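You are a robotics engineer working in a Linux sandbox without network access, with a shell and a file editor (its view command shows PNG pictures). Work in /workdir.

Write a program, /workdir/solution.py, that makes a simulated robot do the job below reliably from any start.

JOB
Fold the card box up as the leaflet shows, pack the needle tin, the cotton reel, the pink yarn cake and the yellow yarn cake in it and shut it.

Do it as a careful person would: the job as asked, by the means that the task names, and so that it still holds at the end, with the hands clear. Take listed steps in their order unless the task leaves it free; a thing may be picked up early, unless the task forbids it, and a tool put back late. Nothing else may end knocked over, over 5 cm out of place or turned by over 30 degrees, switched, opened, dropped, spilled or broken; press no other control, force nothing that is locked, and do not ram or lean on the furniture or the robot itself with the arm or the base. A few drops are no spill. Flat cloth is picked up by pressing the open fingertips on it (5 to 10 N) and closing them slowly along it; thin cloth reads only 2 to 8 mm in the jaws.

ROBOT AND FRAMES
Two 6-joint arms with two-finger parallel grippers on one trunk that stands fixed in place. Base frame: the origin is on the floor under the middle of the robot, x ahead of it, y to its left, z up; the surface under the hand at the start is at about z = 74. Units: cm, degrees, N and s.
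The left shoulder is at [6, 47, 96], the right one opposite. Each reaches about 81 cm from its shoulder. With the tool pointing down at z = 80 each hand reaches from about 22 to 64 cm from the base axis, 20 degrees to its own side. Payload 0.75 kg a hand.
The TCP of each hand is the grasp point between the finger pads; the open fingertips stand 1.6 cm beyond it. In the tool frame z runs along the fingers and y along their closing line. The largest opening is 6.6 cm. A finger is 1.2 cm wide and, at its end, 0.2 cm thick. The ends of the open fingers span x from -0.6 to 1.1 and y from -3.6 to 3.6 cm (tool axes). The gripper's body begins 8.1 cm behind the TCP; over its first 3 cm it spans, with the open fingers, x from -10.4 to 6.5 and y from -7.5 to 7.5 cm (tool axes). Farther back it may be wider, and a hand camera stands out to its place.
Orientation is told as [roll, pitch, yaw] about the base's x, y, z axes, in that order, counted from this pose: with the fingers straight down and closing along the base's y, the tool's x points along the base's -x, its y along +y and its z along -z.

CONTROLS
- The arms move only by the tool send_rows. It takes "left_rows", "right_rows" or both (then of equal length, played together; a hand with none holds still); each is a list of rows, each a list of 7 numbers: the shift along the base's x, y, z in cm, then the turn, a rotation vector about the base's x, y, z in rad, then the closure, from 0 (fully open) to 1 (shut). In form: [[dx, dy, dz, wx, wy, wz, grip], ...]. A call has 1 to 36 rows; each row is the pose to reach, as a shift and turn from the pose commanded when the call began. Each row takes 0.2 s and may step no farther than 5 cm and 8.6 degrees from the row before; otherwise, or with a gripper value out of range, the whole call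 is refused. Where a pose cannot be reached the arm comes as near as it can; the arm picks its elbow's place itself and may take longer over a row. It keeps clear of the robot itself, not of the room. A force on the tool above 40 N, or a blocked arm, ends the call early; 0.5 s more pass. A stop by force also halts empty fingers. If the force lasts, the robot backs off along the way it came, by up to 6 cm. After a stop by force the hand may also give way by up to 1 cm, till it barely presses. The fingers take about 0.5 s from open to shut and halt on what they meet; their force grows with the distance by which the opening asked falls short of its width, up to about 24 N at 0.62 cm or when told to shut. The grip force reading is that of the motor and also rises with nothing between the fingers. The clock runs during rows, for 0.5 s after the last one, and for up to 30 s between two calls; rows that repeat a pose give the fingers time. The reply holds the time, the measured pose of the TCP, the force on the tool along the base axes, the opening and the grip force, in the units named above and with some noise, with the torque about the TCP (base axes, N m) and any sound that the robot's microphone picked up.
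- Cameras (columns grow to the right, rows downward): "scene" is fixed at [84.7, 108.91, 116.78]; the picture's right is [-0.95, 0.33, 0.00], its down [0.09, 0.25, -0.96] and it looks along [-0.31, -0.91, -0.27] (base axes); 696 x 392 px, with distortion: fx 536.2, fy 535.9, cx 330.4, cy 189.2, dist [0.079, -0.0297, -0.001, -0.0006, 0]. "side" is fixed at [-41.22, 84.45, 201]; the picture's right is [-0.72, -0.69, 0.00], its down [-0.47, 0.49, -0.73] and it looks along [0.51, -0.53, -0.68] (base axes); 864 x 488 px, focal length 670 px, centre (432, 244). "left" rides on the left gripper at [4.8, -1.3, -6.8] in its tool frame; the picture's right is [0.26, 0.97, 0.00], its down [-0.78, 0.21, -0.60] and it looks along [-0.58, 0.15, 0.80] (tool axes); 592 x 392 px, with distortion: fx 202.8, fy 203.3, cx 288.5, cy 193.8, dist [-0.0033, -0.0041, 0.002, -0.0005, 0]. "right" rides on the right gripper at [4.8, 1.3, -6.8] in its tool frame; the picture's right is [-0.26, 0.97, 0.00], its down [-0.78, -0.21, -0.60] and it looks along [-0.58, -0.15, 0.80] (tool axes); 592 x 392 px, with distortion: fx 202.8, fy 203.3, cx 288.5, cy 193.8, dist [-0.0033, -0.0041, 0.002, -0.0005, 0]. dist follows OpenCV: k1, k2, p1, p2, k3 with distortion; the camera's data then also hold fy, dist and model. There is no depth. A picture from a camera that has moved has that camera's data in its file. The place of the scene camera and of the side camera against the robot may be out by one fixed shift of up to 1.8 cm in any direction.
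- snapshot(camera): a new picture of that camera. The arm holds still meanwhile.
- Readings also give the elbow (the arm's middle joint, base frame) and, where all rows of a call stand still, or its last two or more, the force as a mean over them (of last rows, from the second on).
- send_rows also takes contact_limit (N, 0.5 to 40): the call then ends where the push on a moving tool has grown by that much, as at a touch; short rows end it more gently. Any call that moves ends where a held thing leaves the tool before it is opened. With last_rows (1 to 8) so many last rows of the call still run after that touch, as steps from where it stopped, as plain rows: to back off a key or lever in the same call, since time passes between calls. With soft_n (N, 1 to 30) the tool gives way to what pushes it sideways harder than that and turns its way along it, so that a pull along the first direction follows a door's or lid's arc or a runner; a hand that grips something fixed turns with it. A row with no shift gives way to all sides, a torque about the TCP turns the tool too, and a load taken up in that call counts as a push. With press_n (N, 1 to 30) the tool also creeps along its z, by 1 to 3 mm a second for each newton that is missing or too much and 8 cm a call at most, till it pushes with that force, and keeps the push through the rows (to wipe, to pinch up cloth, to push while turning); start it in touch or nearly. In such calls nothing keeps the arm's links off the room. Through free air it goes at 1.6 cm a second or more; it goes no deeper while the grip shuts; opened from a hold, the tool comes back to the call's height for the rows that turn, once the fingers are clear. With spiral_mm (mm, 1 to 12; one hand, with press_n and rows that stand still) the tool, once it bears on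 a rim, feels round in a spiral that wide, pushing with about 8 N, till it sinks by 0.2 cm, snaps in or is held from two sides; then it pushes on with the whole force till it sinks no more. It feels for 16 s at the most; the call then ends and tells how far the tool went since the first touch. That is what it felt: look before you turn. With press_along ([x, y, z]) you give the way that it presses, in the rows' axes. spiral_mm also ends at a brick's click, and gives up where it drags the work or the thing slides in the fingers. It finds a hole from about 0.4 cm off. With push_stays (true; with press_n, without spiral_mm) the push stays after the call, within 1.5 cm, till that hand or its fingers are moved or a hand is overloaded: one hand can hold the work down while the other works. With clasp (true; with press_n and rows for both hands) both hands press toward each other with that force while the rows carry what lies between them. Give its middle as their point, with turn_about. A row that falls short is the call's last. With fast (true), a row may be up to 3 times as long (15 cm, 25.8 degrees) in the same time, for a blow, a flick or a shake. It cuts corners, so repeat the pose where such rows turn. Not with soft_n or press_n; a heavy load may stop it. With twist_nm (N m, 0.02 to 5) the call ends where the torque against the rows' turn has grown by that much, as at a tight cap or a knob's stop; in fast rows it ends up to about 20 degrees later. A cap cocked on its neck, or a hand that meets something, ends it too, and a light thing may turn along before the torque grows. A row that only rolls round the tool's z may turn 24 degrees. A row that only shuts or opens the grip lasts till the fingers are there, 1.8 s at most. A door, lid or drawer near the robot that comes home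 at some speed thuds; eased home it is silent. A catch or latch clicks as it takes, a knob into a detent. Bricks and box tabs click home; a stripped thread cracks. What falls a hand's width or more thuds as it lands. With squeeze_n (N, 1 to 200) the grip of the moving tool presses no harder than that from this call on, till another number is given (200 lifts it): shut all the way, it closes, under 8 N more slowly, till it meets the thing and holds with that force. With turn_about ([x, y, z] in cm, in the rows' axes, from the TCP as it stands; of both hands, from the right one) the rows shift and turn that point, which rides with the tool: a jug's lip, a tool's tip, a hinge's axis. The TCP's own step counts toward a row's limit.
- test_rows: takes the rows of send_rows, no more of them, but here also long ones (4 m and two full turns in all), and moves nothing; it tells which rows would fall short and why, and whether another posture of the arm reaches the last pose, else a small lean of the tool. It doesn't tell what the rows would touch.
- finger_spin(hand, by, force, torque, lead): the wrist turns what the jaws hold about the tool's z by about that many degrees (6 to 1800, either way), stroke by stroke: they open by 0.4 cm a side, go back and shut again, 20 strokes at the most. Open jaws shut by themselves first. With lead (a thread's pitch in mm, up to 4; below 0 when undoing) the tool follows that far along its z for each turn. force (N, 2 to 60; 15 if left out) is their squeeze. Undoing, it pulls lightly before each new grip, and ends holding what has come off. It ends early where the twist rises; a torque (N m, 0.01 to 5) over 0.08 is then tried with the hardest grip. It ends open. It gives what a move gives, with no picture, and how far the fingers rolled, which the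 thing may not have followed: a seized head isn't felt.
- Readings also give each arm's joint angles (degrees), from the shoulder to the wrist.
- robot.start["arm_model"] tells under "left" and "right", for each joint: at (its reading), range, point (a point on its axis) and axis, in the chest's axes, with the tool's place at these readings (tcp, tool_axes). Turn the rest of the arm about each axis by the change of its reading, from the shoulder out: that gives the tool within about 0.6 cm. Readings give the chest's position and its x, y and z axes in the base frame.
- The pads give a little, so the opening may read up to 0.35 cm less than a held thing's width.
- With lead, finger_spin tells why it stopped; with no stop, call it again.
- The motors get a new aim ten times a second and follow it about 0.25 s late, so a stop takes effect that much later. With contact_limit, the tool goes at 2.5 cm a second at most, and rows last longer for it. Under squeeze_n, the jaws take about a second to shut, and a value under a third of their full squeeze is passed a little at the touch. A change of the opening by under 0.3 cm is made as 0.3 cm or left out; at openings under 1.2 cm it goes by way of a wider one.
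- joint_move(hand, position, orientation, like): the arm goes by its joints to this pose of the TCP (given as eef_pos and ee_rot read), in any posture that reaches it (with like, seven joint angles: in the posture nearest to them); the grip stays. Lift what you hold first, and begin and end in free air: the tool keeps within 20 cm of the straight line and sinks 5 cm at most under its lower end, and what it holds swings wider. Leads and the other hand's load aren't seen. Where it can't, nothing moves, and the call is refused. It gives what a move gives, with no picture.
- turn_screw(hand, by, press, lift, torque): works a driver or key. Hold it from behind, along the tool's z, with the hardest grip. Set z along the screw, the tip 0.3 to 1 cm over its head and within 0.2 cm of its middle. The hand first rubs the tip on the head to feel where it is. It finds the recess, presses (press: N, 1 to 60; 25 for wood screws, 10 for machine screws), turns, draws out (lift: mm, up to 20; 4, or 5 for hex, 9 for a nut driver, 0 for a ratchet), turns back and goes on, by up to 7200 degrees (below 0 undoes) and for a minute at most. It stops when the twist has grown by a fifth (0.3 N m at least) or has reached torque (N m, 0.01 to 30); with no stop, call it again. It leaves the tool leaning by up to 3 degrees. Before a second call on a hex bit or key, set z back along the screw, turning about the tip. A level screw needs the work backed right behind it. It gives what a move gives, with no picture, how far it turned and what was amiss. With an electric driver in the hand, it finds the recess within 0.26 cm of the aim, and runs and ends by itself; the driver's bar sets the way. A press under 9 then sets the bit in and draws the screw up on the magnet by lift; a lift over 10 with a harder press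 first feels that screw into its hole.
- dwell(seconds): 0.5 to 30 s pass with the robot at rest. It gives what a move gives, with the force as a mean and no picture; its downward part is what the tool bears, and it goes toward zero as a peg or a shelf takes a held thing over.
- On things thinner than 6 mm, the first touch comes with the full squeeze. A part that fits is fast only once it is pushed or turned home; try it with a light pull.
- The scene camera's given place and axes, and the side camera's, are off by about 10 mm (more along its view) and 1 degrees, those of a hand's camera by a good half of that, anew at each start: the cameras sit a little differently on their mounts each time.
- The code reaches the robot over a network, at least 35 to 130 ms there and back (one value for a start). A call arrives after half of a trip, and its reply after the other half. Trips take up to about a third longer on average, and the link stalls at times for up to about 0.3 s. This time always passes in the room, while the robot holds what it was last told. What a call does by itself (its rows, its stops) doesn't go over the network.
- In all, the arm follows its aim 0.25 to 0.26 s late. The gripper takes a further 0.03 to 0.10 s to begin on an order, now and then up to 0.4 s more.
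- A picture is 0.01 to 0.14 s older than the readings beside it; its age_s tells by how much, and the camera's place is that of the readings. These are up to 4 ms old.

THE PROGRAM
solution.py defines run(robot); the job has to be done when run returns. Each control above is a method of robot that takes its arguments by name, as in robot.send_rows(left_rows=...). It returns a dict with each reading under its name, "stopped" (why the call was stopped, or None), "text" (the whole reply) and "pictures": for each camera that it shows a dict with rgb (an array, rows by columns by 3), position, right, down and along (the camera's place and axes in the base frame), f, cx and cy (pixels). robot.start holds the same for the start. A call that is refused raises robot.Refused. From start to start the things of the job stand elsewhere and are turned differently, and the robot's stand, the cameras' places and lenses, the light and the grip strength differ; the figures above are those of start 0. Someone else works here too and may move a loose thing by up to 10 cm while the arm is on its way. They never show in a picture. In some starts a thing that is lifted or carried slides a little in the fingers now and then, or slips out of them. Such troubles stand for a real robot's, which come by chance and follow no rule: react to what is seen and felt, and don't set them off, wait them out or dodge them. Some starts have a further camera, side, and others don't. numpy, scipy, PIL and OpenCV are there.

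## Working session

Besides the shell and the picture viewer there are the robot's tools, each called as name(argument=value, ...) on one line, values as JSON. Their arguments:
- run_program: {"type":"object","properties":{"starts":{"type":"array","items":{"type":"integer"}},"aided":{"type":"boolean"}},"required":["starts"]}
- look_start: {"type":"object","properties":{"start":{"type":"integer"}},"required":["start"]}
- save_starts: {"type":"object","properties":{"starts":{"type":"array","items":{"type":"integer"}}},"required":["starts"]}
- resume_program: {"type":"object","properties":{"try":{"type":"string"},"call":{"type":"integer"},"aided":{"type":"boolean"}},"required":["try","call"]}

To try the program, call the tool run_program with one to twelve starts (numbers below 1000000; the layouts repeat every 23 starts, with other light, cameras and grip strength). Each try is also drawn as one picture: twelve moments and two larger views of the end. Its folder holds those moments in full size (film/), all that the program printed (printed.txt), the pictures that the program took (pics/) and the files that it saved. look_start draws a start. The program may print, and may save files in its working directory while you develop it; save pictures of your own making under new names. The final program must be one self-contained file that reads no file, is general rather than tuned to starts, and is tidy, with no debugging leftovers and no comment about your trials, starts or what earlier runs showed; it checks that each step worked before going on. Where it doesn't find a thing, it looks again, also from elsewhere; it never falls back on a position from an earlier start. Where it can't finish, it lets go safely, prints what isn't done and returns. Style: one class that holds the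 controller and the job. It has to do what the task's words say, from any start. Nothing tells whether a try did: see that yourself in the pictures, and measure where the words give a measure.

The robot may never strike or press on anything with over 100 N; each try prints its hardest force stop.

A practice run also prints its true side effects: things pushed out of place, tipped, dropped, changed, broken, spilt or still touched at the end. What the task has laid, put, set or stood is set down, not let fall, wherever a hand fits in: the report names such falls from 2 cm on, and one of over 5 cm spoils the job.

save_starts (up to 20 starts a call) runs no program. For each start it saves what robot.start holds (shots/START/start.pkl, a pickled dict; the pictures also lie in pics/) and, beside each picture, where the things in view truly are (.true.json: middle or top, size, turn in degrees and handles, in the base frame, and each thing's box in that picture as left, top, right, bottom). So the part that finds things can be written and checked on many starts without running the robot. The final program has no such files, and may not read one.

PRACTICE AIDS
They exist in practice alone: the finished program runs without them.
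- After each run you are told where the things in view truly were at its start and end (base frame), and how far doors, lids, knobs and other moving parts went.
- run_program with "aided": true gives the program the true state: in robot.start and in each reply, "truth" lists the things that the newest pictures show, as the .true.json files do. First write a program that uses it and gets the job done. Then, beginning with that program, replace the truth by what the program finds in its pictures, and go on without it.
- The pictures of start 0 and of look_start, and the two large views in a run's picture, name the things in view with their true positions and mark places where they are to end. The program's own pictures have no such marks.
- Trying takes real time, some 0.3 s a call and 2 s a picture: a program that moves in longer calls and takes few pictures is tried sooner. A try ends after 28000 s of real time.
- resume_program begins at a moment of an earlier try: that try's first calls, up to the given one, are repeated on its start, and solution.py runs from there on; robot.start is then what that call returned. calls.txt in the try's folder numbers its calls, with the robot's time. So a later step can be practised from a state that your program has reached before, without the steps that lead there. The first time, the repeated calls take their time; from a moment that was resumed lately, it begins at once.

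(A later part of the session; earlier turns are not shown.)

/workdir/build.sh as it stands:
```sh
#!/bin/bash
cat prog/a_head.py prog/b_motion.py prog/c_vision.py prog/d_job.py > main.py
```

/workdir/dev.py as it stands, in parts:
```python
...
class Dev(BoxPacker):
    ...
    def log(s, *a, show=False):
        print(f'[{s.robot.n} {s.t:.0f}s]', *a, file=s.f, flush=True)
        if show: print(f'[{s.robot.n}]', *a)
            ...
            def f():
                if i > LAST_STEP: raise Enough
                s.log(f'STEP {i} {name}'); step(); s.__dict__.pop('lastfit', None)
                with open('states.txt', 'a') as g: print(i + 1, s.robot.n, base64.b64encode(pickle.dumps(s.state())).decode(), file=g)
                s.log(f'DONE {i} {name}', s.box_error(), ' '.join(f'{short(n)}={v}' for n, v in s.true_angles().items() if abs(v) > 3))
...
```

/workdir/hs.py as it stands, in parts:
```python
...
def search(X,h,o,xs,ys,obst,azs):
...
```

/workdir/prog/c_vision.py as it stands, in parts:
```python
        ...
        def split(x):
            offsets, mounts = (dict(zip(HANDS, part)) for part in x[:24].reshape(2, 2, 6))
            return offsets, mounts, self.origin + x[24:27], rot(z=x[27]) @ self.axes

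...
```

run_program(starts=[126,117,112,128,113,121], aided=true)

```text
start 126: the program ran to its end; ended at 470 s after 220 calls; force stops 0; side effects: pack front is still touched; picture: runs/110_start126/film.png
truly, at the start (base frame, cm): card box middle [34.2, 4.4, 74.1], turned 11.0 degrees; needle tin middle [35.8, -35.1, 74.9], turned -16.0 degrees; card box inside top [34.2, 4.6, 74.3], turned 11.0 degrees; cotton reel middle [36.9, -21.2, 75.1], turned -39.0 degrees; pink yarn cake middle [28.7, 49.5, 75.2], turned 146.0 degrees; yellow yarn cake middle [47.9, 32.3, 75.2], turned 23.0 degrees; card box lid middle [29.9, 26.1, 74.1], turned to 0.0 degrees (shut 90.0, open 0.0); card box right lid wing middle [39.4, 28.4, 74.1], turned to 0.0 degrees (shut 90.0, open 0.0); card box back wall middle [32.0, 15.5, 74.1], turned to -0.0 degrees (shut 90.0, open 0.0); card box right back ear middle [42.6, 17.6, 74.1], turned to 0.0 degrees (shut 90.0, open 0.0); card box inner wall middle [37.6, -12.5, 74.1], turned to -0.0 degrees (shut 90.0, open 0.0); card box wall top middle [37.0, -9.6, 74.1], turned to -0.0 degrees (shut 90.0, open 0.0); card box front wall middle [36.4, -6.7, 74.1], turned to -0.0 degrees (shut 90.0, open 0.0); card box left front ear middle [25.8, -8.7, 74.1], turned to -0.0 degrees (shut 90.0, open 0.0); card box left lid wing middle [20.3, 24.6, 74.1], turned to 0.0 degrees (shut 90.0, open 0.0); card box lid flap middle [27.9, 36.3, 74.1], turned to 0.0 degrees (shut 90.0, open 0.0)
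truly, at the end (base frame, cm): card box middle [39.7, -1.6, 74.2], turned 1.0 degrees; needle tin middle [35.8, -35.1, 74.9], turned -16.0 degrees; card box inside top [39.7, -1.4, 74.3], turned 1.0 degrees; cotton reel middle [47.7, -34.5, 75.1], turned -40.0 degrees; pink yarn cake middle [28.7, 49.5, 75.2], turned 146.0 degrees; yellow yarn cake middle [48.8, 42.0, 75.2], turned 22.0 degrees; card box front wall middle [39.9, -12.9, 74.1], turned to 0.2 degrees (shut 90.0, open 0.0); card box wall top middle [40.0, -15.9, 74.1], turned to 0.9 degrees (shut 90.0, open 0.0); card box inner wall middle [40.1, -18.9, 74.2], turned to 0.0 degrees (shut 90.0, open 0.0); card box right front ear middle [45.1, -9.8, 76.9], turned to 89.9 degrees (shut 90.0, open 0.0); card box left front ear middle [34.7, -10.0, 76.8], turned to 90.0 degrees (shut 90.0, open 0.0); card box right side middle [47.9, -1.5, 76.9], turned to 88.8 degrees (shut 90.0, open 0.0); card box left side middle [31.6, -1.8, 76.9], turned to 90.7 degrees (shut 90.0, open 0.0); card box right back ear middle [44.8, 6.8, 76.9], turned to 90.1 degrees (shut 90.0, open 0.0); card box left back ear middle [34.3, 6.6, 76.8], turned to 90.4 degrees (shut 90.0, open 0.0); card box back wall middle [39.5, 9.7, 74.2], turned to -0.5 degrees (shut 90.0, open 0.0)
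truly, parts that move: card box lid turns from 90 (shut) to 0 (open) degrees: 0 at the start, 0 to 0.1 on the way, 0 at the end; card box right lid wing turns from 90 (shut) to 0 (open) degrees: 0 at the start, 0 to 0.2 on the way, 0.2 at the end; card box back wall turns from 90 (shut) to 0 (open) degrees: -0 at the start, -0.5 to 0.1 on the way, -0.5 at the end; card box right back ear turns from 90 (shut) to 0 (open) degrees: 0 at the start, -33.1 to 155.2 on the way, 90.1 at the end; card box inner wall turns from 90 (shut) to 0 (open) degrees: -0 at the start, -0 to -0 on the way, 0 at the end; card box wall top turns from 90 (shut) to 0 (open) degrees: -0 at the start, -0 to 0.9 on the way, 0.9 at the end; card box front wall turns from 90 (shut) to 0 (open) degrees: -0 at the start, -0.1 to 0.6 on the way, 0.2 at the end; card box left front ear turns from 90 (shut) to 0 (open) degrees: -0 at the start, -73.2 to 155.5 on the way, 90 at the end
enough
t=470 side+1=88.8 front ear+1=89.9 back ear+1=90.1 side-1=90.7 front ear-1=90.0 back ear-1=90.4

start 117: the program ran to its end; ended at 561 s after 261 calls; force stops 0; side effects: pack front is still touched; picture: runs/110_start117/film.png
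truly, at the start (base frame, cm): card box middle [33.6, -9.8, 74.1], turned -33.0 degrees; needle tin middle [41.6, -38.2, 74.9], turned 164.0 degrees; card box inside top [33.7, -9.7, 74.3], turned -33.0 degrees; cotton reel middle [43.4, -31.2, 75.1], turned 33.0 degrees; pink yarn cake middle [24.9, 36.3, 75.2], turned 159.0 degrees; yellow yarn cake middle [58.9, 34.7, 75.2], turned -163.0 degrees; card box right front ear middle [36.6, -25.1, 74.1], turned to -0.0 degrees (shut 90.0, open 0.0); card box left lid wing middle [37.5, 14.4, 74.1], turned to 0.0 degrees (shut 90.0, open 0.0); card box front wall middle [27.5, -19.4, 74.1], turned to -0.0 degrees (shut 90.0, open 0.0); card box left back ear middle [30.6, 5.5, 74.1], turned to 0.0 degrees (shut 90.0, open 0.0); card box right side middle [42.7, -15.7, 74.1], turned to -0.0 degrees (shut 90.0, open 0.0); card box wall top middle [25.9, -21.9, 74.1], turned to -0.0 degrees (shut 90.0, open 0.0); card box inner wall middle [24.3, -24.4, 74.1], turned to -0.0 degrees (shut 90.0, open 0.0); card box lid middle [45.6, 8.8, 74.1], turned to 0.0 degrees (shut 90.0, open 0.0); card box back wall middle [39.7, -0.3, 74.1], turned to -0.0 degrees (shut 90.0, open 0.0); card box left front ear middle [18.5, -13.5, 74.1], turned to -0.0 degrees (shut 90.0, open 0.0)
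truly, at the end (base frame, cm): card box middle [39.7, -2.7, 74.2], turned -1.0 degrees; needle tin middle [41.6, -38.2, 74.9], turned 164.0 degrees; card box inside top [39.7, -2.6, 74.4], turned -1.0 degrees; cotton reel middle [53.2, -34.9, 75.1], turned 33.0 degrees; pink yarn cake middle [30.6, 41.5, 75.2], turned 160.0 degrees; yellow yarn cake middle [58.9, 34.7, 75.2], turned -163.0 degrees; card box front wall middle [39.6, -14.1, 74.1], turned to 0.3 degrees (shut 90.0, open 0.0); card box wall top middle [39.5, -17.0, 74.1], turned to 0.9 degrees (shut 90.0, open 0.0); card box inner wall middle [39.5, -20.0, 74.2], turned to -0.0 degrees (shut 90.0, open 0.0); card box right front ear middle [44.7, -11.1, 76.7], turned to 89.4 degrees (shut 90.0, open 0.0); card box left front ear middle [34.3, -11.0, 76.8], turned to 90.2 degrees (shut 90.0, open 0.0); card box right side middle [47.7, -2.8, 76.9], turned to 91.5 degrees (shut 90.0, open 0.0); card box left side middle [31.5, -2.7, 76.9], turned to 89.6 degrees (shut 90.0, open 0.0); card box right back ear middle [44.9, 5.5, 76.8], turned to 90.1 degrees (shut 90.0, open 0.0); card box left back ear middle [34.5, 5.6, 76.9], turned to 90.3 degrees (shut 90.0, open 0.0); card box back wall middle [39.8, 8.6, 74.2], turned to -0.6 degrees (shut 90.0, open 0.0)
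truly, parts that move: card box right front ear turns from 90 (shut) to 0 (open) degrees: -0 at the start, -47.2 to 154.8 on the way, 89.4 at the end; card box left lid wing turns from 90 (shut) to 0 (open) degrees: 0 at the start, 0 to 0.4 on the way, 0.4 at the end; card box front wall turns from 90 (shut) to 0 (open) degrees: -0 at the start, -0.1 to 0.5 on the way, 0.3 at the end; card box left back ear turns from 90 (shut) to 0 (open) degrees: 0 at the start, -69.1 to 155.9 on the way, 90.3 at the end; card box right side turns from 90 (shut) to 0 (open) degrees: -0 at the start, -0 to 152.5 on the way, 91.5 at the end; card box wall top turns from 90 (shut) to 0 (open) degrees: -0 at the start, -0.1 to 0.9 on the way, 0.9 at the end; card box inner wall turns from 90 (shut) to 0 (open) degrees: -0 at the start, -0 to -0 on the way, -0 at the end; card box lid turns from 90 (shut) to 0 (open) degrees: 0 at the start, 0 to 0.3 on the way, -0 at the end
enough
t=560 side+1=91.5 front ear+1=89.4 back ear+1=90.1 side-1=89.6 front ear-1=90.2 back ear-1=90.3

start 112: the program ran to its end; ended at 537 s after 256 calls; force stops 0; side effects: pack front is still touched; picture: runs/110_start112/film.png
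truly, at the start (base frame, cm): card box middle [44.6, -5.7, 74.1], turned 30.0 degrees; needle tin middle [38.0, -52.7, 74.9], turned -40.0 degrees; card box inside top [44.5, -5.6, 74.3], turned 30.0 degrees; cotton reel middle [33.6, -27.4, 75.1], turned -159.0 degrees; pink yarn cake middle [40.8, 30.3, 75.2], turned 178.0 degrees; yellow yarn cake middle [53.9, 30.2, 75.2], turned -136.0 degrees; card box left front ear middle [40.9, -20.9, 74.1], turned to -0.0 degrees (shut 90.0, open 0.0); card box left side middle [35.3, -11.2, 74.1], turned to -0.0 degrees (shut 90.0, open 0.0); card box front wall middle [50.3, -15.5, 74.1], turned to -0.0 degrees (shut 90.0, open 0.0); card box wall top middle [51.8, -18.1, 74.1], turned to -0.0 degrees (shut 90.0, open 0.0); card box inner wall middle [53.3, -20.7, 74.1], turned to -0.0 degrees (shut 90.0, open 0.0); card box lid middle [33.5, 13.4, 74.1], turned to 0.0 degrees (shut 90.0, open 0.0); card box left back ear middle [29.6, -1.4, 74.1], turned to 0.0 degrees (shut 90.0, open 0.0); card box left lid wing middle [24.9, 8.8, 74.1], turned to 0.0 degrees (shut 90.0, open 0.0); card box back wall middle [38.9, 4.1, 74.1], turned to -0.0 degrees (shut 90.0, open 0.0); card box right lid wing middle [41.8, 18.6, 74.1], turned to 0.0 degrees (shut 90.0, open 0.0)
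truly, at the end (base frame, cm): card box middle [38.9, -0.9, 74.2], turned 1.0 degrees; needle tin middle [38.0, -52.7, 74.9], turned -40.0 degrees; card box inside top [38.9, -0.8, 74.4], turned 1.0 degrees; cotton reel middle [33.7, -33.2, 75.1], turned -158.0 degrees; pink yarn cake middle [41.1, 42.2, 75.2], turned 178.0 degrees; yellow yarn cake middle [52.6, 42.5, 75.2], turned -135.0 degrees; card box front wall middle [39.1, -12.3, 74.1], turned to 0.4 degrees (shut 90.0, open 0.0); card box wall top middle [39.2, -15.2, 74.1], turned to 0.8 degrees (shut 90.0, open 0.0); card box left front ear middle [33.8, -9.4, 76.8], turned to 89.6 degrees (shut 90.0, open 0.0); card box inner wall middle [39.2, -18.2, 74.2], turned to 0.0 degrees (shut 90.0, open 0.0); card box right front ear middle [44.2, -9.1, 76.8], turned to 90.5 degrees (shut 90.0, open 0.0); card box left side middle [30.7, -1.1, 76.9], turned to 89.7 degrees (shut 90.0, open 0.0); card box right side middle [47.0, -0.8, 76.9], turned to 90.5 degrees (shut 90.0, open 0.0); card box right back ear middle [43.9, 7.5, 76.9], turned to 90.3 degrees (shut 90.0, open 0.0); card box left back ear middle [33.5, 7.3, 76.9], turned to 90.4 degrees (shut 90.0, open 0.0); card box back wall middle [38.7, 10.4, 74.3], turned to -0.6 degrees (shut 90.0, open 0.0)
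truly, parts that move: card box left front ear turns from 90 (shut) to 0 (open) degrees: -0 at the start, -60 to 154.8 on the way, 89.6 at the end; card box left side turns from 90 (shut) to 0 (open) degrees: -0 at the start, -0 to 155.2 on the way, 89.7 at the end; card box front wall turns from 90 (shut) to 0 (open) degrees: -0 at the start, -0.1 to 0.5 on the way, 0.4 at the end; card box wall top turns from 90 (shut) to 0 (open) degrees: -0 at the start, -0 to 0.8 on the way, 0.8 at the end; card box inner wall turns from 90 (shut) to 0 (open) degrees: -0 at the start, -0 to -0 on the way, 0 at the end; card box lid turns from 90 (shut) to 0 (open) degrees: 0 at the start, 0 to 0.3 on the way, 0 at the end; card box left back ear turns from 90 (shut) to 0 (open) degrees: 0 at the start, -59.9 to 156.1 on the way, 90.4 at the end; card box left lid wing turns from 90 (shut) to 0 (open) degrees: 0 at the start, 0 to 0.4 on the way, 0.4 at the end
enough
t=537 side+1=90.5 front ear+1=90.5 back ear+1=90.3 side-1=89.7 front ear-1=89.6 back ear-1=90.4

start 128: the program ran to its end; ended at 524 s after 238 calls; force stops 0; side effects: pack front is still touched; picture: runs/110_start128/film.png
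truly, at the start (base frame, cm): card box middle [48.0, -6.8, 74.1], turned 9.0 degrees; needle tin middle [54.8, -49.4, 74.9], turned -87.0 degrees; card box inside top [48.0, -6.6, 74.3], turned 9.0 degrees; cotton reel middle [45.8, -49.7, 75.1], turned -146.0 degrees; pink yarn cake middle [52.1, 33.3, 75.2], turned -133.0 degrees; yellow yarn cake middle [40.9, 45.8, 75.2], turned 18.0 degrees; card box left lid wing middle [35.0, 14.0, 74.1], turned to 0.0 degrees (shut 90.0, open 0.0); card box left back ear middle [35.6, 2.7, 74.1], turned to 0.0 degrees (shut 90.0, open 0.0); card box lid middle [44.7, 15.1, 74.1], turned to 0.0 degrees (shut 90.0, open 0.0); card box back wall middle [46.3, 4.4, 74.1], turned to -0.0 degrees (shut 90.0, open 0.0); card box lid flap middle [43.2, 25.3, 74.1], turned to 0.0 degrees (shut 90.0, open 0.0); card box left front ear middle [39.0, -19.5, 74.1], turned to -0.0 degrees (shut 90.0, open 0.0); card box left side middle [37.3, -8.4, 74.1], turned to -0.0 degrees (shut 90.0, open 0.0); card box right lid wing middle [54.3, 16.9, 74.1], turned to 0.0 degrees (shut 90.0, open 0.0); card box wall top middle [50.1, -21.0, 74.1], turned to -0.0 degrees (shut 90.0, open 0.0); card box inner wall middle [50.6, -23.9, 74.1], turned to -0.0 degrees (shut 90.0, open 0.0)
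truly, at the end (base frame, cm): card box middle [40.1, -1.9, 74.2], turned 1.0 degrees; needle tin middle [54.8, -49.4, 74.9], turned -87.0 degrees; card box inside top [40.1, -1.7, 74.3], turned 1.0 degrees; cotton reel middle [45.8, -49.7, 75.1], turned -146.0 degrees; pink yarn cake middle [52.6, 42.0, 75.2], turned -133.0 degrees; yellow yarn cake middle [40.9, 45.8, 75.2], turned 18.0 degrees; card box front wall middle [40.3, -13.2, 74.1], turned to 0.2 degrees (shut 90.0, open 0.0); card box wall top middle [40.3, -16.2, 74.1], turned to 0.8 degrees (shut 90.0, open 0.0); card box inner wall middle [40.3, -19.2, 74.2], turned to -0.0 degrees (shut 90.0, open 0.0); card box left front ear middle [35.0, -10.3, 76.8], turned to 90.3 degrees (shut 90.0, open 0.0); card box right front ear middle [45.4, -10.2, 76.7], turned to 89.4 degrees (shut 90.0, open 0.0); card box left side middle [32.0, -2.0, 76.9], turned to 90.5 degrees (shut 90.0, open 0.0); card box right side middle [48.2, -1.8, 76.9], turned to 91.1 degrees (shut 90.0, open 0.0); card box right back ear middle [45.2, 6.5, 76.8], turned to 89.9 degrees (shut 90.0, open 0.0); card box left back ear middle [34.8, 6.3, 76.9], turned to 90.2 degrees (shut 90.0, open 0.0); card box back wall middle [40.0, 9.4, 74.2], turned to -0.4 degrees (shut 90.0, open 0.0)
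truly, parts that move: card box left lid wing turns from 90 (shut) to 0 (open) degrees: 0 at the start, 0 to 0.4 on the way, 0.3 at the end; card box left back ear turns from 90 (shut) to 0 (open) degrees: 0 at the start, -65 to 155.5 on the way, 90.2 at the end; card box lid turns from 90 (shut) to 0 (open) degrees: 0 at the start, 0 to 0.2 on the way, 0 at the end; card box back wall turns from 90 (shut) to 0 (open) degrees: -0 at the start, -0.5 to 0.5 on the way, -0.4 at the end; card box lid flap turns from 90 (shut) to 0 (open) degrees: 0 at the start, 0 to 0.1 on the way, 0 at the end; card box left front ear turns from 90 (shut) to 0 (open) degrees: -0 at the start, -65 to 156.4 on the way, 90.3 at the end; card box left side turns from 90 (shut) to 0 (open) degrees: -0 at the start, -0 to 156.8 on the way, 90.5 at the end; card box right lid wing turns from 90 (shut) to 0 (open) degrees: 0 at the start, 0 to 0.3 on the way, 0.3 at the end
enough
t=524 side+1=91.1 front ear+1=89.4 back ear+1=89.9 side-1=90.5 front ear-1=90.3 back ear-1=90.2

start 113: the program ran to its end; ended at 424 s after 195 calls; force stops 0; side effects: pack front is still touched; picture: runs/110_start113/film.png
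truly, at the start (base frame, cm): card box middle [32.4, -4.6, 74.1], turned 13.0 degrees; needle tin middle [48.5, -35.6, 74.9], turned 121.0 degrees; card box inside top [32.3, -4.4, 74.3], turned 13.0 degrees; cotton reel middle [32.7, -36.1, 75.1], turned -59.0 degrees; pink yarn cake middle [40.4, 50.4, 75.2], turned 80.0 degrees; yellow yarn cake middle [36.0, 33.2, 75.2], turned -22.0 degrees; card box lid middle [27.3, 17.0, 74.1], turned to 0.0 degrees (shut 90.0, open 0.0); card box right lid wing middle [36.8, 19.5, 74.1], turned to 0.0 degrees (shut 90.0, open 0.0); card box back wall middle [29.8, 6.4, 74.1], turned to -0.0 degrees (shut 90.0, open 0.0); card box right back ear middle [40.3, 8.8, 74.1], turned to 0.0 degrees (shut 90.0, open 0.0); card box front wall middle [34.9, -15.6, 74.1], turned to -0.0 degrees (shut 90.0, open 0.0); card box wall top middle [35.6, -18.5, 74.1], turned to -0.0 degrees (shut 90.0, open 0.0); card box inner wall middle [36.3, -21.4, 74.1], turned to -0.0 degrees (shut 90.0, open 0.0); card box left front ear middle [24.4, -18.0, 74.1], turned to -0.0 degrees (shut 90.0, open 0.0); card box left lid wing middle [17.8, 15.1, 74.1], turned to 0.0 degrees (shut 90.0, open 0.0); card box lid flap middle [25.0, 27.0, 74.1], turned to 0.0 degrees (shut 90.0, open 0.0)
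truly, at the end (base frame, cm): card box middle [39.7, -0.2, 74.2], turned 4.0 degrees; needle tin middle [48.5, -35.6, 74.9], turned 121.0 degrees; card box inside top [39.6, 0.0, 74.3], turned 4.0 degrees; cotton reel middle [32.7, -36.1, 75.1], turned -59.0 degrees; pink yarn cake middle [40.4, 50.4, 75.2], turned 80.0 degrees; yellow yarn cake middle [32.2, 42.4, 75.2], turned -22.0 degrees; card box front wall middle [40.4, -11.5, 74.1], turned to 0.2 degrees (shut 90.0, open 0.0); card box wall top middle [40.6, -14.5, 74.1], turned to 0.7 degrees (shut 90.0, open 0.0); card box inner wall middle [40.8, -17.4, 74.2], turned to 0.0 degrees (shut 90.0, open 0.0); card box left front ear middle [35.0, -8.8, 76.8], turned to 90.3 degrees (shut 90.0, open 0.0); card box right front ear middle [45.5, -8.2, 76.9], turned to 89.4 degrees (shut 90.0, open 0.0); card box left side middle [31.5, -0.7, 76.9], turned to 89.6 degrees (shut 90.0, open 0.0); card box right side middle [47.8, 0.3, 76.9], turned to 89.0 degrees (shut 90.0, open 0.0); card box right back ear middle [44.4, 8.5, 76.9], turned to 89.5 degrees (shut 90.0, open 0.0); card box left back ear middle [33.9, 7.7, 76.9], turned to 90.7 degrees (shut 90.0, open 0.0); card box back wall middle [38.9, 11.1, 74.2], turned to -0.5 degrees (shut 90.0, open 0.0)
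truly, parts that move: card box lid turns from 90 (shut) to 0 (open) degrees: 0 at the start, 0 to 0.3 on the way, 0 at the end; card box right lid wing turns from 90 (shut) to 0 (open) degrees: 0 at the start, 0 to 0.2 on the way, 0.2 at the end; card box back wall turns from 90 (shut) to 0 (open) degrees: -0 at the start, -0.7 to 0.5 on the way, -0.5 at the end; card box right back ear turns from 90 (shut) to 0 (open) degrees: 0 at the start, -52.3 to 154.4 on the way, 89.5 at the end; card box front wall turns from 90 (shut) to 0 (open) degrees: -0 at the start, -0.1 to 1 on the way, 0.2 at the end; card box wall top turns from 90 (shut) to 0 (open) degrees: -0 at the start, -0.1 to 0.7 on the way, 0.7 at the end; card box inner wall turns from 90 (shut) to 0 (open) degrees: -0 at the start, -0 to -0 on the way, 0 at the end; card box left front ear turns from 90 (shut) to 0 (open) degrees: -0 at the start, -46 to 156.1 on the way, 90.3 at the end
enough
t=424 side+1=89.0 front ear+1=89.4 back ear+1=89.5 side-1=89.6 front ear-1=90.3 back ear-1=90.7

start 121: the program ran to its end; ended at 465 s after 207 calls; force stops 0; side effects: pack front is still touched; picture: runs/110_start121/film.png
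truly, at the start (base frame, cm): card box middle [44.0, -10.1, 74.1], turned 171.0 degrees; needle tin middle [58.7, -46.3, 74.9], turned -111.0 degrees; card box inside top [44.0, -10.2, 74.3], turned 171.0 degrees; cotton reel middle [24.2, -21.4, 75.1], turned 126.0 degrees; pink yarn cake middle [38.4, 36.7, 75.2], turned 55.0 degrees; yellow yarn cake middle [57.1, 36.7, 75.2], turned -28.0 degrees; card box right back ear middle [31.6, -19.5, 74.1], turned to 0.0 degrees (shut 90.0, open 0.0); card box back wall middle [42.2, -21.2, 74.1], turned to -0.0 degrees (shut 90.0, open 0.0); card box right lid wing middle [30.8, -30.7, 74.1], turned to 0.0 degrees (shut 90.0, open 0.0); card box lid middle [40.5, -31.9, 74.1], turned to 0.0 degrees (shut 90.0, open 0.0); card box right side middle [33.3, -8.4, 74.1], turned to -0.0 degrees (shut 90.0, open 0.0); card box left back ear middle [52.9, -22.9, 74.1], turned to 0.0 degrees (shut 90.0, open 0.0); card box left lid wing middle [50.1, -33.8, 74.1], turned to 0.0 degrees (shut 90.0, open 0.0); card box left side middle [54.7, -11.7, 74.1], turned to -0.0 degrees (shut 90.0, open 0.0); card box lid flap middle [38.9, -42.1, 74.1], turned to 0.0 degrees (shut 90.0, open 0.0); card box right front ear middle [35.1, 2.7, 74.1], turned to -0.0 degrees (shut 90.0, open 0.0)
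truly, at the end (base frame, cm): card box middle [39.4, 1.2, 74.2], turned 179.0 degrees; needle tin middle [58.7, -46.3, 74.9], turned -111.0 degrees; card box inside top [39.4, 1.0, 74.3], turned 179.0 degrees; cotton reel middle [29.9, -48.1, 75.1], turned 125.0 degrees; pink yarn cake middle [38.4, 36.7, 75.2], turned 55.0 degrees; yellow yarn cake middle [57.1, 36.7, 75.2], turned -28.0 degrees; card box front wall middle [39.6, 12.5, 74.1], turned to 0.2 degrees (shut 90.0, open 0.0); card box wall top middle [39.7, 15.5, 74.1], turned to 0.6 degrees (shut 90.0, open 0.0); card box inner wall middle [39.7, 18.4, 74.2], turned to -0.0 degrees (shut 90.0, open 0.0); card box left front ear middle [44.8, 9.4, 76.8], turned to 90.1 degrees (shut 90.0, open 0.0); card box right front ear middle [34.3, 9.6, 76.8], turned to 90.5 degrees (shut 90.0, open 0.0); card box left side middle [47.6, 1.0, 76.9], turned to 89.7 degrees (shut 90.0, open 0.0); card box right side middle [31.2, 1.4, 76.8], turned to 89.4 degrees (shut 90.0, open 0.0); card box left back ear middle [44.4, -7.2, 76.9], turned to 89.8 degrees (shut 90.0, open 0.0); card box right back ear middle [34.0, -7.0, 76.9], turned to 90.6 degrees (shut 90.0, open 0.0); card box back wall middle [39.2, -10.1, 74.2], turned to -0.4 degrees (shut 90.0, open 0.0)
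truly, parts that move: card box right back ear turns from 90 (shut) to 0 (open) degrees: 0 at the start, -54.1 to 156.1 on the way, 90.6 at the end; card box back wall turns from 90 (shut) to 0 (open) degrees: -0 at the start, -1 to 0.1 on the way, -0.4 at the end; card box right lid wing turns from 90 (shut) to 0 (open) degrees: 0 at the start, 0 to 0.3 on the way, 0.3 at the end; card box lid turns from 90 (shut) to 0 (open) degrees: 0 at the start, 0 to 0.3 on the way, 0 at the end; card box right side turns from 90 (shut) to 0 (open) degrees: -0 at the start, -0 to 153.5 on the way, 89.4 at the end; card box left back ear turns from 90 (shut) to 0 (open) degrees: 0 at the start, -41.1 to 154.7 on the way, 89.8 at the end; card box left lid wing turns from 90 (shut) to 0 (open) degrees: 0 at the start, 0 to 0.3 on the way, 0.3 at the end; card box left side turns from 90 (shut) to 0 (open) degrees: -0 at the start, -0 to 150.1 on the way, 89.7 at the end
enough
t=464 side+1=89.7 front ear+1=90.1 back ear+1=89.8 side-1=89.4 front ear-1=90.5 back ear-1=90.6
```

```bash
cd /workdir && cat > drag_stats.py <<'E'
import re,sys,glob
for d in sys.argv[1:]:
    L=open(d+'/log.txt').read().split('\n');out=[];last=None;pend=False
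    for l in L:
        m=re.search(r'LOOK ok=True.*box \[\s*(\S+)\s+(\S+).*?yaw (\S+)',l) or re.search(r'BLANK.*box \[\s*(\S+)\s+(\S+).*?yaw (\S+)',l)
        if m:
            last='%.1f,%.1f,%.0f'%tuple(map(float,m.groups()))
            if pend: out[-1]+='>'+last;pend=False
        if re.search(r'drag_blank:\d+<bring',l) and not pend:
            F=[max(abs(float(x)) for x in f.split()) for f in re.findall(r'F\[([^\]]*)\]',l)]
            out.append(f'F{max(F):.0f} '+last);pend=True
    print(d[5:],' | '.join(out),'MISHAP' if any('MISHAP' in l for l in L) else '')
E
for s in 126 117 112 128 113 121; do python3 drag_stats.py $(ls -d runs/106_start$s runs/110_start$s 2>/dev/null); done; for d in runs/110_*; do echo "$d $(grep -E 'DONE [345]' $d/log.txt | awk '{printf "%s%s ", $1,$2}') vs $(grep -E 'DONE [345]' ${d/110/106}/log.txt 2>/dev/null | awk '{printf "%s%s ", $1,$2}')"; done
```

```text
110_start126 F7 34.2,4.5,12>38.5,-1.8,4 | F9 37.7,-0.9,2>39.7,-2.0,0 | F10 39.9,-0.5,3>39.9,-2.0,1 
106_start117 F7 34.0,-9.0,-32>38.0,-2.7,-11 | F7 38.0,-2.7,-11>37.9,-2.3,-3 | F8 37.5,-1.0,-5>39.2,-2.3,-2 | F9 39.0,-0.3,0>39.9,-2.4,-0 
110_start117 F13 34.0,-9.2,-32>37.4,-2.5,-12 | F7 37.4,-2.5,-12>37.4,-2.2,-3 | F5 37.2,-1.8,-5>37.6,-2.3,-2 | F11 37.2,-1.1,-3>39.2,-2.1,-1 | F10 38.8,-0.1,1>39.8,-2.1,0 
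106_start112 F10 45.1,-5.6,30>40.6,-3.6,11 | F6 40.6,-3.7,11>39.0,-2.8,3 | F8 39.0,-2.8,3>38.4,-2.3,1 | F6 38.1,-1.5,-2>39.5,-2.1,-1 | F6 39.2,-0.4,1>40.1,-2.2,1 MISHAP
110_start112 F8 45.1,-5.8,30>41.3,-3.7,13 | F8 41.3,-3.7,13>38.9,-2.6,4 | F7 38.9,-2.6,4>38.3,-2.4,2 | F9 37.9,-1.3,-0>39.4,-2.1,0 | F10 39.4,-0.2,2>39.8,-2.2,1 
110_start128 F9 47.7,-6.7,8>40.1,-3.2,5 | F9 40.1,-3.2,5>38.2,-2.3,1 | F10 37.1,-0.5,-2>39.2,-2.2,-1 | F12 38.7,-0.1,1>39.7,-2.0,0 
106_start113 F9 31.8,-4.9,12>37.8,-3.4,6 | F8 37.8,-3.4,6>38.5,-2.7,1 | F10 37.9,-1.6,-0>39.5,-2.2,-0 | F9 39.1,-0.4,1>40.0,-2.4,0 
110_start113 F10 31.9,-4.8,12>37.5,-2.5,4 | F7 36.9,-1.6,2>39.7,-2.4,0 
106_start121 F8 44.0,-9.8,171>38.4,2.4,180 | F9 38.0,1.1,-178>39.5,2.1,-179 | F10 39.2,-0.0,178>39.9,2.1,179 MISHAP
110_start121 F7 44.1,-9.8,171>37.8,1.8,-179 | F11 37.1,0.7,-176>39.1,2.0,-178 | F8 39.3,0.1,180>39.8,1.9,179 
runs/110_start112 [151288s] [198390s] [256537s]  vs [150265s] [199363s] [257504s] 
runs/110_start113 [102200s] [149302s] [195424s]  vs [115216s] [162312s] [220454s] 
runs/110_start117 [156312s] [203414s] [261560s]  vs [126233s] [174330s] [238481s] 
runs/110_start121 [102209s] [149314s] [207464s]  vs [103205s] [150304s] [208449s] 
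runs/110_start126 [114219s] [162323s] [220470s]  vs 
runs/110_start128 [133272s] [180376s] [238524s]  vs 
```

```bash
cd /workdir && awk '/STEP 3/,/DONE 3/' runs/110_start117/log.txt | grep -E "LOOK|STEP|DONE" | cut -c1-170; awk '/STEP 3/,/DONE 3/' runs/110_start117/log.txt | grep -E "side\+1=" | sed -E 's/ +/ /g' | cut -c1-40,120-200 | head -24
```

```text
[62 106s] STEP 3 fold up the far side
[64 108s] LOOK ok=True share 0.92 n=139 sig [0.03 0.04 0.09] box [33.96 -9.18 73.54] err [0.36 0.62] yaw -31.5 err 1.5 side+1 2±1.6/-0.0
[76 136s] LOOK ok=True share 0.97 n=151 sig [0.03 0.08 0.08] box [37.44 -2.47 73.54] err [0.24 0.73] yaw -11.6 err 1.4 side+1 2±2.2/0.2
[88 163s] LOOK ok=True share 0.96 n=152 sig [0.03 0.05 0.08] box [37.39 -2.2  73.54] err [0.19 0.8 ] yaw -3.0 err 1.0 side+1 3±1.7/0.2
[108 204s] LOOK ok=True share 0.94 n=142 sig [0.03 0.04 0.08] box [37.19 -1.82 73.54] err [0.19 0.68] yaw -4.8 err 1.2 side+1 71±0.6/72.2
[120 230s] LOOK ok=True share 0.96 n=153 sig [0.03 0.04 0.08] box [37.64 -2.26 73.54] err [0.14 0.74] yaw -1.5 err 1.5 side+1 71±0.6/71.8
[138 271s] LOOK ok=True share 0.95 n=153 sig [0.03 0.04 0.09] box [37.42 -1.74 73.54] err [0.22 0.66] yaw -2.3 err 0.7 side+1 87±0.5/87.9
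[156 312s] LOOK ok=True share 0.85 n=136 sig [0.03 0.07 0.09] box [37.19 -1.34 73.54] err [0.19 0.46] yaw -3.1 err 0.9 side+1 91±0.5/91.0
[156 312s] DONE 3 fold up the far side box [37.19 -1.34 73.54] err [0.19 0.46] yaw -3.1 err 0.9 side+1=91.0 front ear+1=-21.4 back ear+1=-27.5
[93 174s] lift:994<fold_flank:1005 L[-4. F[27. 9. -5.] o6.61 side+1=4.8 
[94 177s] lift:996<fold_flank:1005 L[-4. F[21. 4. -1.] o6.6 side+1=39.8 
[95 179s] fold_flank:1006<act:1047 L[-4.] F[-14. -13. 1.] o6.6 side+1=16.0 
[97 182s] lift:994<fold_flank:1009 L[-4.6] F[10. -2. -2.] o6.6 side+1=22.4 
[98 186s] lift:996<fold_flank:1009 L[-4.] F[16. 9. -3.] o6.6 side+1=66.8 
[99 188s] fold_flank:1015<act:1047 L[-4. F[12. 9. -7.] o2.54 side+1=76.9 
[100 191s] fold_flank:1019<act:1047 L[-44] F[11. 6. -3.] o2.54 side+1=127.3 
[101 192s] fold_flank:1027<act:1047 L[-44] F[11. 6. -3.] o2.54 side+1=130.7 
[103 196s] fold_flank:1029<act:1047 L[-4] F[-1. -0. -5.] o2.49 side+1=72.4 
[125 240s] fold_flank:1015<act:1047 L[-40. ] F[10. 8. -6.] o2.48 side+1=83.2 
[126 244s] fold_flank:1019<act:1047 L[-49] F[5. 2. 9.] o2.51 side+1=138.2 front ear+1=-6.7 back ear+1=-6.7 
[127 246s] fold_flank:1027<act:1047 L[-43] F[ 6. 2. 14.] o2.5 side+1=142.8 front ear+1=-17.2 back ear+1=-17.2 
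[128 247s] fold_flank:1027<act:1047 L[-47] F[ 1. -1. 18.] o2.5 side+1=146.2 front ear+1=-26.2 back ear+1=-26.2 
[132 260s] wait:359<fold_flank:1028 L[-47] F[ 5. 2. 17.] o2.53 side+1=147.6 front ear+1=-31.3 back ear+1=-31.2 
[133 264s] fold_flank:1029<act:1047 L[-4.2] F[-1. 0. -6.] o2.48 side+1=88.0 front ear+1=-13.0 back ear+1=-15.0 
[144 285s] fold_flank:1019<act:1047 L[-4] F[ 5. 2. 10.] o2.52 side+1=143.7 front ear+1=-22.0 back ear+1=-22.0 
[145 286s] fold_flank:1027<act:1047 L[-4] F[ 7. 3. 11.] o2.53 side+1=146.0 front ear+1=-27.7 back ear+1=-27.6 
[146 288s] fold_flank:1027<act:1047 L[-46] F[ 3. -1. 16.] o2.5 side+1=148.5 front ear+1=-34.2 back ear+1=-34.2 
[147 289s] fold_flank:1027<act:1047 L[-4] F[-2. -3. 20.] o2.49 side+1=151.9 front ear+1=-46.4 back ear+1=-46.4 
[151 305s] fold_flank:1029<act:1047 L[-41] F[-1. -1. -5.] o2.48 side+1=91.1 front ear+1=-21.4 back ear+1=-27.5 
[156 312s] DONE 3 fold up the far side b=-21.4 back ear+1=-27.5
```

```bash
cd /workdir && ./build.sh && cp main.py solution.py && cp main.py solution_111.py && cp -r prog prog_111 && python3 -m py_compile solution.py && md5sum solution.py && diff solution_107.py solution.py
```

```text
464b978b9f133aa33f79fc0741a1b72e  solution.py
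817c817
<             trials = [self.fit_fingers(view) for view in views if view.hand == hand][-3:]
---
>             matches = [self.fit_fingers(view) for view in views if view.hand == hand][-3:]
819c819
<                 trials, key=lambda trial: (np.abs(trial[1](trial[0])) < 1).sum())
---
>                 matches, key=lambda match: (np.abs(match[1](match[0])) < 1).sum())
942c942
<             self.press(hand, 0, y, lean(90 * np.sign(y), 15, 90 * np.sign(y)), 0, 8)
---
>             self.press(hand, 0, y, lean(0, 0, 180), 0, 8)
```

run_program(starts=[136,137,138,139,140,141,142,143,144,145,146,149])

```text
start 136: the program ran to its end; ended at 1032 s after 486 calls; force stops 0; side effects: none; picture: runs/111_start136/film.png
truly, at the start (base frame, cm): card box middle [32.4, -4.6, 74.1], turned 13.0 degrees; needle tin middle [48.5, -35.7, 74.9], turned 121.0 degrees; card box inside top [32.3, -4.4, 74.3], turned 13.0 degrees; cotton reel middle [32.7, -36.1, 75.1], turned -59.0 degrees; pink yarn cake middle [40.5, 50.4, 75.2], turned 80.0 degrees; yellow yarn cake middle [36.0, 33.2, 75.2], turned -22.0 degrees; card box front wall middle [34.9, -15.6, 74.1], turned to -0.0 degrees (shut 90.0, open 0.0); card box wall top middle [35.6, -18.5, 74.1], turned to -0.0 degrees (shut 90.0, open 0.0); card box inner wall middle [36.3, -21.4, 74.1], turned to -0.0 degrees (shut 90.0, open 0.0); card box back wall middle [29.8, 6.4, 74.1], turned to -0.0 degrees (shut 90.0, open 0.0); card box left front ear middle [24.4, -18.0, 74.1], turned to -0.0 degrees (shut 90.0, open 0.0); card box lid middle [27.3, 17.0, 74.1], turned to 0.0 degrees (shut 90.0, open 0.0); card box left back ear middle [19.3, 3.9, 74.1], turned to 0.0 degrees (shut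 90.0, open 0.0); card box left lid wing middle [17.8, 15.1, 74.1], turned to 0.0 degrees (shut 90.0, open 0.0); card box left side middle [21.8, -7.0, 74.1], turned to 0.0 degrees (shut 90.0, open 0.0); card box right front ear middle [45.4, -13.1, 74.1], turned to -0.0 degrees (shut 90.0, open 0.0)
truly, at the end (base frame, cm): card box middle [39.8, -0.1, 74.1], turned 0.0 degrees; needle tin middle [37.4, -3.6, 75.2], turned -179.0 degrees; card box inside top [39.8, 0.1, 74.3], turned 0.0 degrees; cotton reel middle [44.2, -3.0, 75.4], turned -82.0 degrees; pink yarn cake middle [36.8, 2.9, 75.5], turned 75.0 degrees; yellow yarn cake middle [43.5, 2.7, 75.5], turned -11.0 degrees; card box wall top middle [39.9, -8.4, 79.5], turned to 85.5 degrees (shut 90.0, open 0.0); card box front wall middle [39.9, -8.8, 76.8], turned to 89.5 degrees (shut 90.0, open 0.0); card box inner wall middle [39.9, -8.1, 76.9], turned to 93.7 degrees (shut 90.0, open 0.0); card box lid flap middle [39.8, -7.6, 77.2], turned to 87.4 degrees (shut 90.0, open 0.0); card box left front ear middle [34.6, -8.5, 76.8], turned to 89.6 degrees (shut 90.0, open 0.0); card box right front ear middle [45.1, -8.4, 76.8], turned to 89.6 degrees (shut 90.0, open 0.0); card box lid middle [39.8, 0.6, 79.4], turned to 92.4 degrees (shut 90.0, open 0.0); card box back wall middle [39.7, 8.7, 76.8], turned to 87.6 degrees (shut 90.0, open 0.0); card box right back ear middle [45.0, 8.3, 76.8], turned to 89.5 degrees (shut 90.0, open 0.0); card box left back ear middle [34.5, 8.2, 76.8], turned to 89.5 degrees (shut 90.0, open 0.0)
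truly, parts that move: card box front wall turns from 90 (shut) to 0 (open) degrees: -0 at the start, -0.1 to 90.5 on the way, 89.5 at the end; card box wall top turns from 90 (shut) to 0 (open) degrees: -0 at the start, -0.1 to 97.5 on the way, 85.5 at the end; card box inner wall turns from 90 (shut) to 0 (open) degrees: -0 at the start, -0 to 109.8 on the way, 93.7 at the end; card box back wall turns from 90 (shut) to 0 (open) degrees: -0 at the start, -0.9 to 90.5 on the way, 87.6 at the end; card box left front ear turns from 90 (shut) to 0 (open) degrees: -0 at the start, -52.2 to 156.2 on the way, 89.6 at the end; card box lid turns from 90 (shut) to 0 (open) degrees: 0 at the start, -1.5 to 92.4 on the way, 92.4 at the end; card box left back ear turns from 90 (shut) to 0 (open) degrees: 0 at the start, -52.2 to 156.5 on the way, 89.5 at the end; card box left lid wing turns from 90 (shut) to 0 (open) degrees: 0 at the start, 0 to 160.9 on the way, 95.1 at the end
The box is folded, packed and shut.

start 137: the program ran to its end; ended at 1045 s after 483 calls; force stops 0; side effects: none; picture: runs/111_start137/film.png
truly, at the start (base frame, cm): card box middle [37.8, -3.7, 74.1], turned 6.0 degrees; needle tin middle [51.7, -31.6, 74.9], turned 37.0 degrees; card box inside top [37.8, -3.5, 74.3], turned 6.0 degrees; cotton reel middle [25.4, -32.7, 75.1], turned 152.0 degrees; pink yarn cake middle [54.2, 33.6, 75.2], turned -103.0 degrees; yellow yarn cake middle [45.9, 42.2, 75.2], turned -101.0 degrees; card box lid middle [35.4, 18.3, 74.1], turned to 0.0 degrees (shut 90.0, open 0.0); card box right lid wing middle [45.1, 19.7, 74.1], turned to 0.0 degrees (shut 90.0, open 0.0); card box back wall middle [36.6, 7.6, 74.1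], turned to -0.0 degrees (shut 90.0, open 0.0); card box lid flap middle [34.3, 28.6, 74.1], turned to 0.0 degrees (shut 90.0, open 0.0); card box left lid wing middle [25.7, 17.6, 74.1], turned to 0.0 degrees (shut 90.0, open 0.0); card box right back ear middle [47.3, 8.7, 74.1], turned to 0.0 degrees (shut 90.0, open 0.0); card box left back ear middle [25.9, 6.4, 74.1], turned to 0.0 degrees (shut 90.0, open 0.0); card box left front ear middle [28.3, -16.0, 74.1], turned to -0.0 degrees (shut 90.0, open 0.0); card box front wall middle [39.1, -14.9, 74.1], turned to -0.0 degrees (shut 90.0, open 0.0); card box wall top middle [39.4, -17.9, 74.1], turned to -0.0 degrees (shut 90.0, open 0.0)
truly, at the end (base frame, cm): card box middle [39.6, -0.2, 74.1], turned 0.0 degrees; needle tin middle [36.8, -3.8, 75.2], turned 180.0 degrees; card box inside top [39.6, 0.0, 74.3], turned 0.0 degrees; cotton reel middle [43.8, -3.2, 75.4], turned 100.0 degrees; pink yarn cake middle [36.6, 2.6, 75.5], turned -109.0 degrees; yellow yarn cake middle [42.9, 2.5, 75.5], turned -96.0 degrees; card box wall top middle [39.6, -8.5, 79.5], turned to 85.6 degrees (shut 90.0, open 0.0); card box front wall middle [39.6, -8.9, 76.8], turned to 89.5 degrees (shut 90.0, open 0.0); card box inner wall middle [39.6, -8.1, 76.9], turned to 93.6 degrees (shut 90.0, open 0.0); card box lid flap middle [39.6, -7.7, 77.2], turned to 87.3 degrees (shut 90.0, open 0.0); card box left front ear middle [34.4, -8.5, 76.8], turned to 89.6 degrees (shut 90.0, open 0.0); card box right front ear middle [44.8, -8.5, 76.7], turned to 89.6 degrees (shut 90.0, open 0.0); card box lid middle [39.6, 0.5, 79.4], turned to 92.5 degrees (shut 90.0, open 0.0); card box back wall middle [39.7, 8.6, 76.8], turned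 to 87.7 degrees (shut 90.0, open 0.0); card box left back ear middle [34.4, 8.2, 76.8], turned to 89.5 degrees (shut 90.0, open 0.0); card box right back ear middle [44.8, 8.1, 76.7], turned to 89.7 degrees (shut 90.0, open 0.0)
truly, parts that move: card box lid turns from 90 (shut) to 0 (open) degrees: 0 at the start, -1.5 to 92.5 on the way, 92.5 at the end; card box right lid wing turns from 90 (shut) to 0 (open) degrees: 0 at the start, 0 to 162.9 on the way, 95.6 at the end; card box back wall turns from 90 (shut) to 0 (open) degrees: -0 at the start, -0.8 to 90.5 on the way, 87.7 at the end; card box lid flap turns from 90 (shut) to 0 (open) degrees: 0 at the start, 0 to 129.9 on the way, 87.3 at the end; card box left lid wing turns from 90 (shut) to 0 (open) degrees: 0 at the start, 0 to 163.4 on the way, 97.1 at the end; card box right back ear turns from 90 (shut) to 0 (open) degrees: 0 at the start, -50.4 to 154.8 on the way, 89.7 at the end; card box left back ear turns from 90 (shut) to 0 (open) degrees: 0 at the start, -56 to 156.4 on the way, 89.5 at the end; card box left front ear turns from 90 (shut) to 0 (open) degrees: -0 at the start, -56 to 155.8 on the way, 89.6 at the end
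The box is folded, packed and shut.

start 138: the program ran to its end; ended at 1031 s after 471 calls; force stops 0; side effects: none; picture: runs/111_start138/film.png
truly, at the start (base frame, cm): card box middle [43.7, -12.0, 74.1], turned 3.0 degrees; needle tin middle [60.7, -34.8, 74.9], turned 4.0 degrees; card box inside top [43.7, -11.8, 74.3], turned 3.0 degrees; cotton reel middle [46.2, -46.2, 75.1], turned 86.0 degrees; pink yarn cake middle [65.2, 21.0, 75.2], turned 3.0 degrees; yellow yarn cake middle [64.8, 30.6, 75.2], turned 90.0 degrees; card box left lid wing middle [32.7, 9.9, 74.1], turned to 0.0 degrees (shut 90.0, open 0.0); card box left back ear middle [32.3, -1.4, 74.1], turned to 0.0 degrees (shut 90.0, open 0.0); card box lid middle [42.4, 10.1, 74.1], turned to 0.0 degrees (shut 90.0, open 0.0); card box back wall middle [43.1, -0.7, 74.1], turned to -0.0 degrees (shut 90.0, open 0.0); card box lid flap middle [41.8, 20.4, 74.1], turned to 0.0 degrees (shut 90.0, open 0.0); card box right lid wing middle [52.1, 11.0, 74.1], turned to 0.0 degrees (shut 90.0, open 0.0); card box left front ear middle [33.6, -23.9, 74.1], turned to -0.0 degrees (shut 90.0, open 0.0); card box left side middle [32.9, -12.6, 74.1], turned to -0.0 degrees (shut 90.0, open 0.0); card box right back ear middle [53.8, -0.1, 74.1], turned to 0.0 degrees (shut 90.0, open 0.0); card box front wall middle [44.4, -23.3, 74.1], turned to -0.0 degrees (shut 90.0, open 0.0)
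truly, at the end (base frame, cm): card box middle [40.0, 0.1, 74.1], turned 0.0 degrees; needle tin middle [37.7, -3.2, 75.2], turned 0.0 degrees; card box inside top [40.0, 0.3, 74.3], turned 0.0 degrees; cotton reel middle [44.4, -3.0, 75.4], turned 84.0 degrees; pink yarn cake middle [35.7, 2.6, 75.5], turned 27.0 degrees; yellow yarn cake middle [42.8, 2.6, 75.5], turned 104.0 degrees; card box wall top middle [40.0, -8.3, 79.5], turned to 85.8 degrees (shut 90.0, open 0.0); card box front wall middle [40.0, -8.6, 76.8], turned to 89.5 degrees (shut 90.0, open 0.0); card box inner wall middle [40.0, -7.9, 76.9], turned to 93.4 degrees (shut 90.0, open 0.0); card box lid flap middle [40.0, -7.4, 77.2], turned to 87.2 degrees (shut 90.0, open 0.0); card box left front ear middle [34.8, -8.2, 76.8], turned to 89.6 degrees (shut 90.0, open 0.0); card box right front ear middle [45.2, -8.3, 76.8], turned to 89.6 degrees (shut 90.0, open 0.0); card box lid middle [40.0, 0.8, 79.4], turned to 92.5 degrees (shut 90.0, open 0.0); card box back wall middle [40.0, 8.9, 76.8], turned to 87.7 degrees (shut 90.0, open 0.0); card box right back ear middle [45.3, 8.4, 76.8], turned to 89.5 degrees (shut 90.0, open 0.0); card box left back ear middle [34.8, 8.5, 76.8], turned to 89.5 degrees (shut 90.0, open 0.0)
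truly, parts that move: card box left lid wing turns from 90 (shut) to 0 (open) degrees: 0 at the start, 0 to 163.2 on the way, 96.9 at the end; card box left back ear turns from 90 (shut) to 0 (open) degrees: 0 at the start, -62.9 to 156.2 on the way, 89.5 at the end; card box lid turns from 90 (shut) to 0 (open) degrees: 0 at the start, -1.5 to 92.5 on the way, 92.5 at the end; card box back wall turns from 90 (shut) to 0 (open) degrees: -0 at the start, -0.5 to 90.5 on the way, 87.7 at the end; card box lid flap turns from 90 (shut) to 0 (open) degrees: 0 at the start, 0 to 129.7 on the way, 87.2 at the end; card box right lid wing turns from 90 (shut) to 0 (open) degrees: 0 at the start, 0 to 163.6 on the way, 96.8 at the end; card box left front ear turns from 90 (shut) to 0 (open) degrees: -0 at the start, -62.9 to 155.9 on the way, 89.6 at the end; card box left side turns from 90 (shut) to 0 (open) degrees: -0 at the start, -0 to 156.1 on the way, 90.1 at the end
The box is folded, packed and shut.

start 139: the program ran to its end; ended at 1091 s after 504 calls; force stops 0; side effects: none; picture: runs/111_start139/film.png
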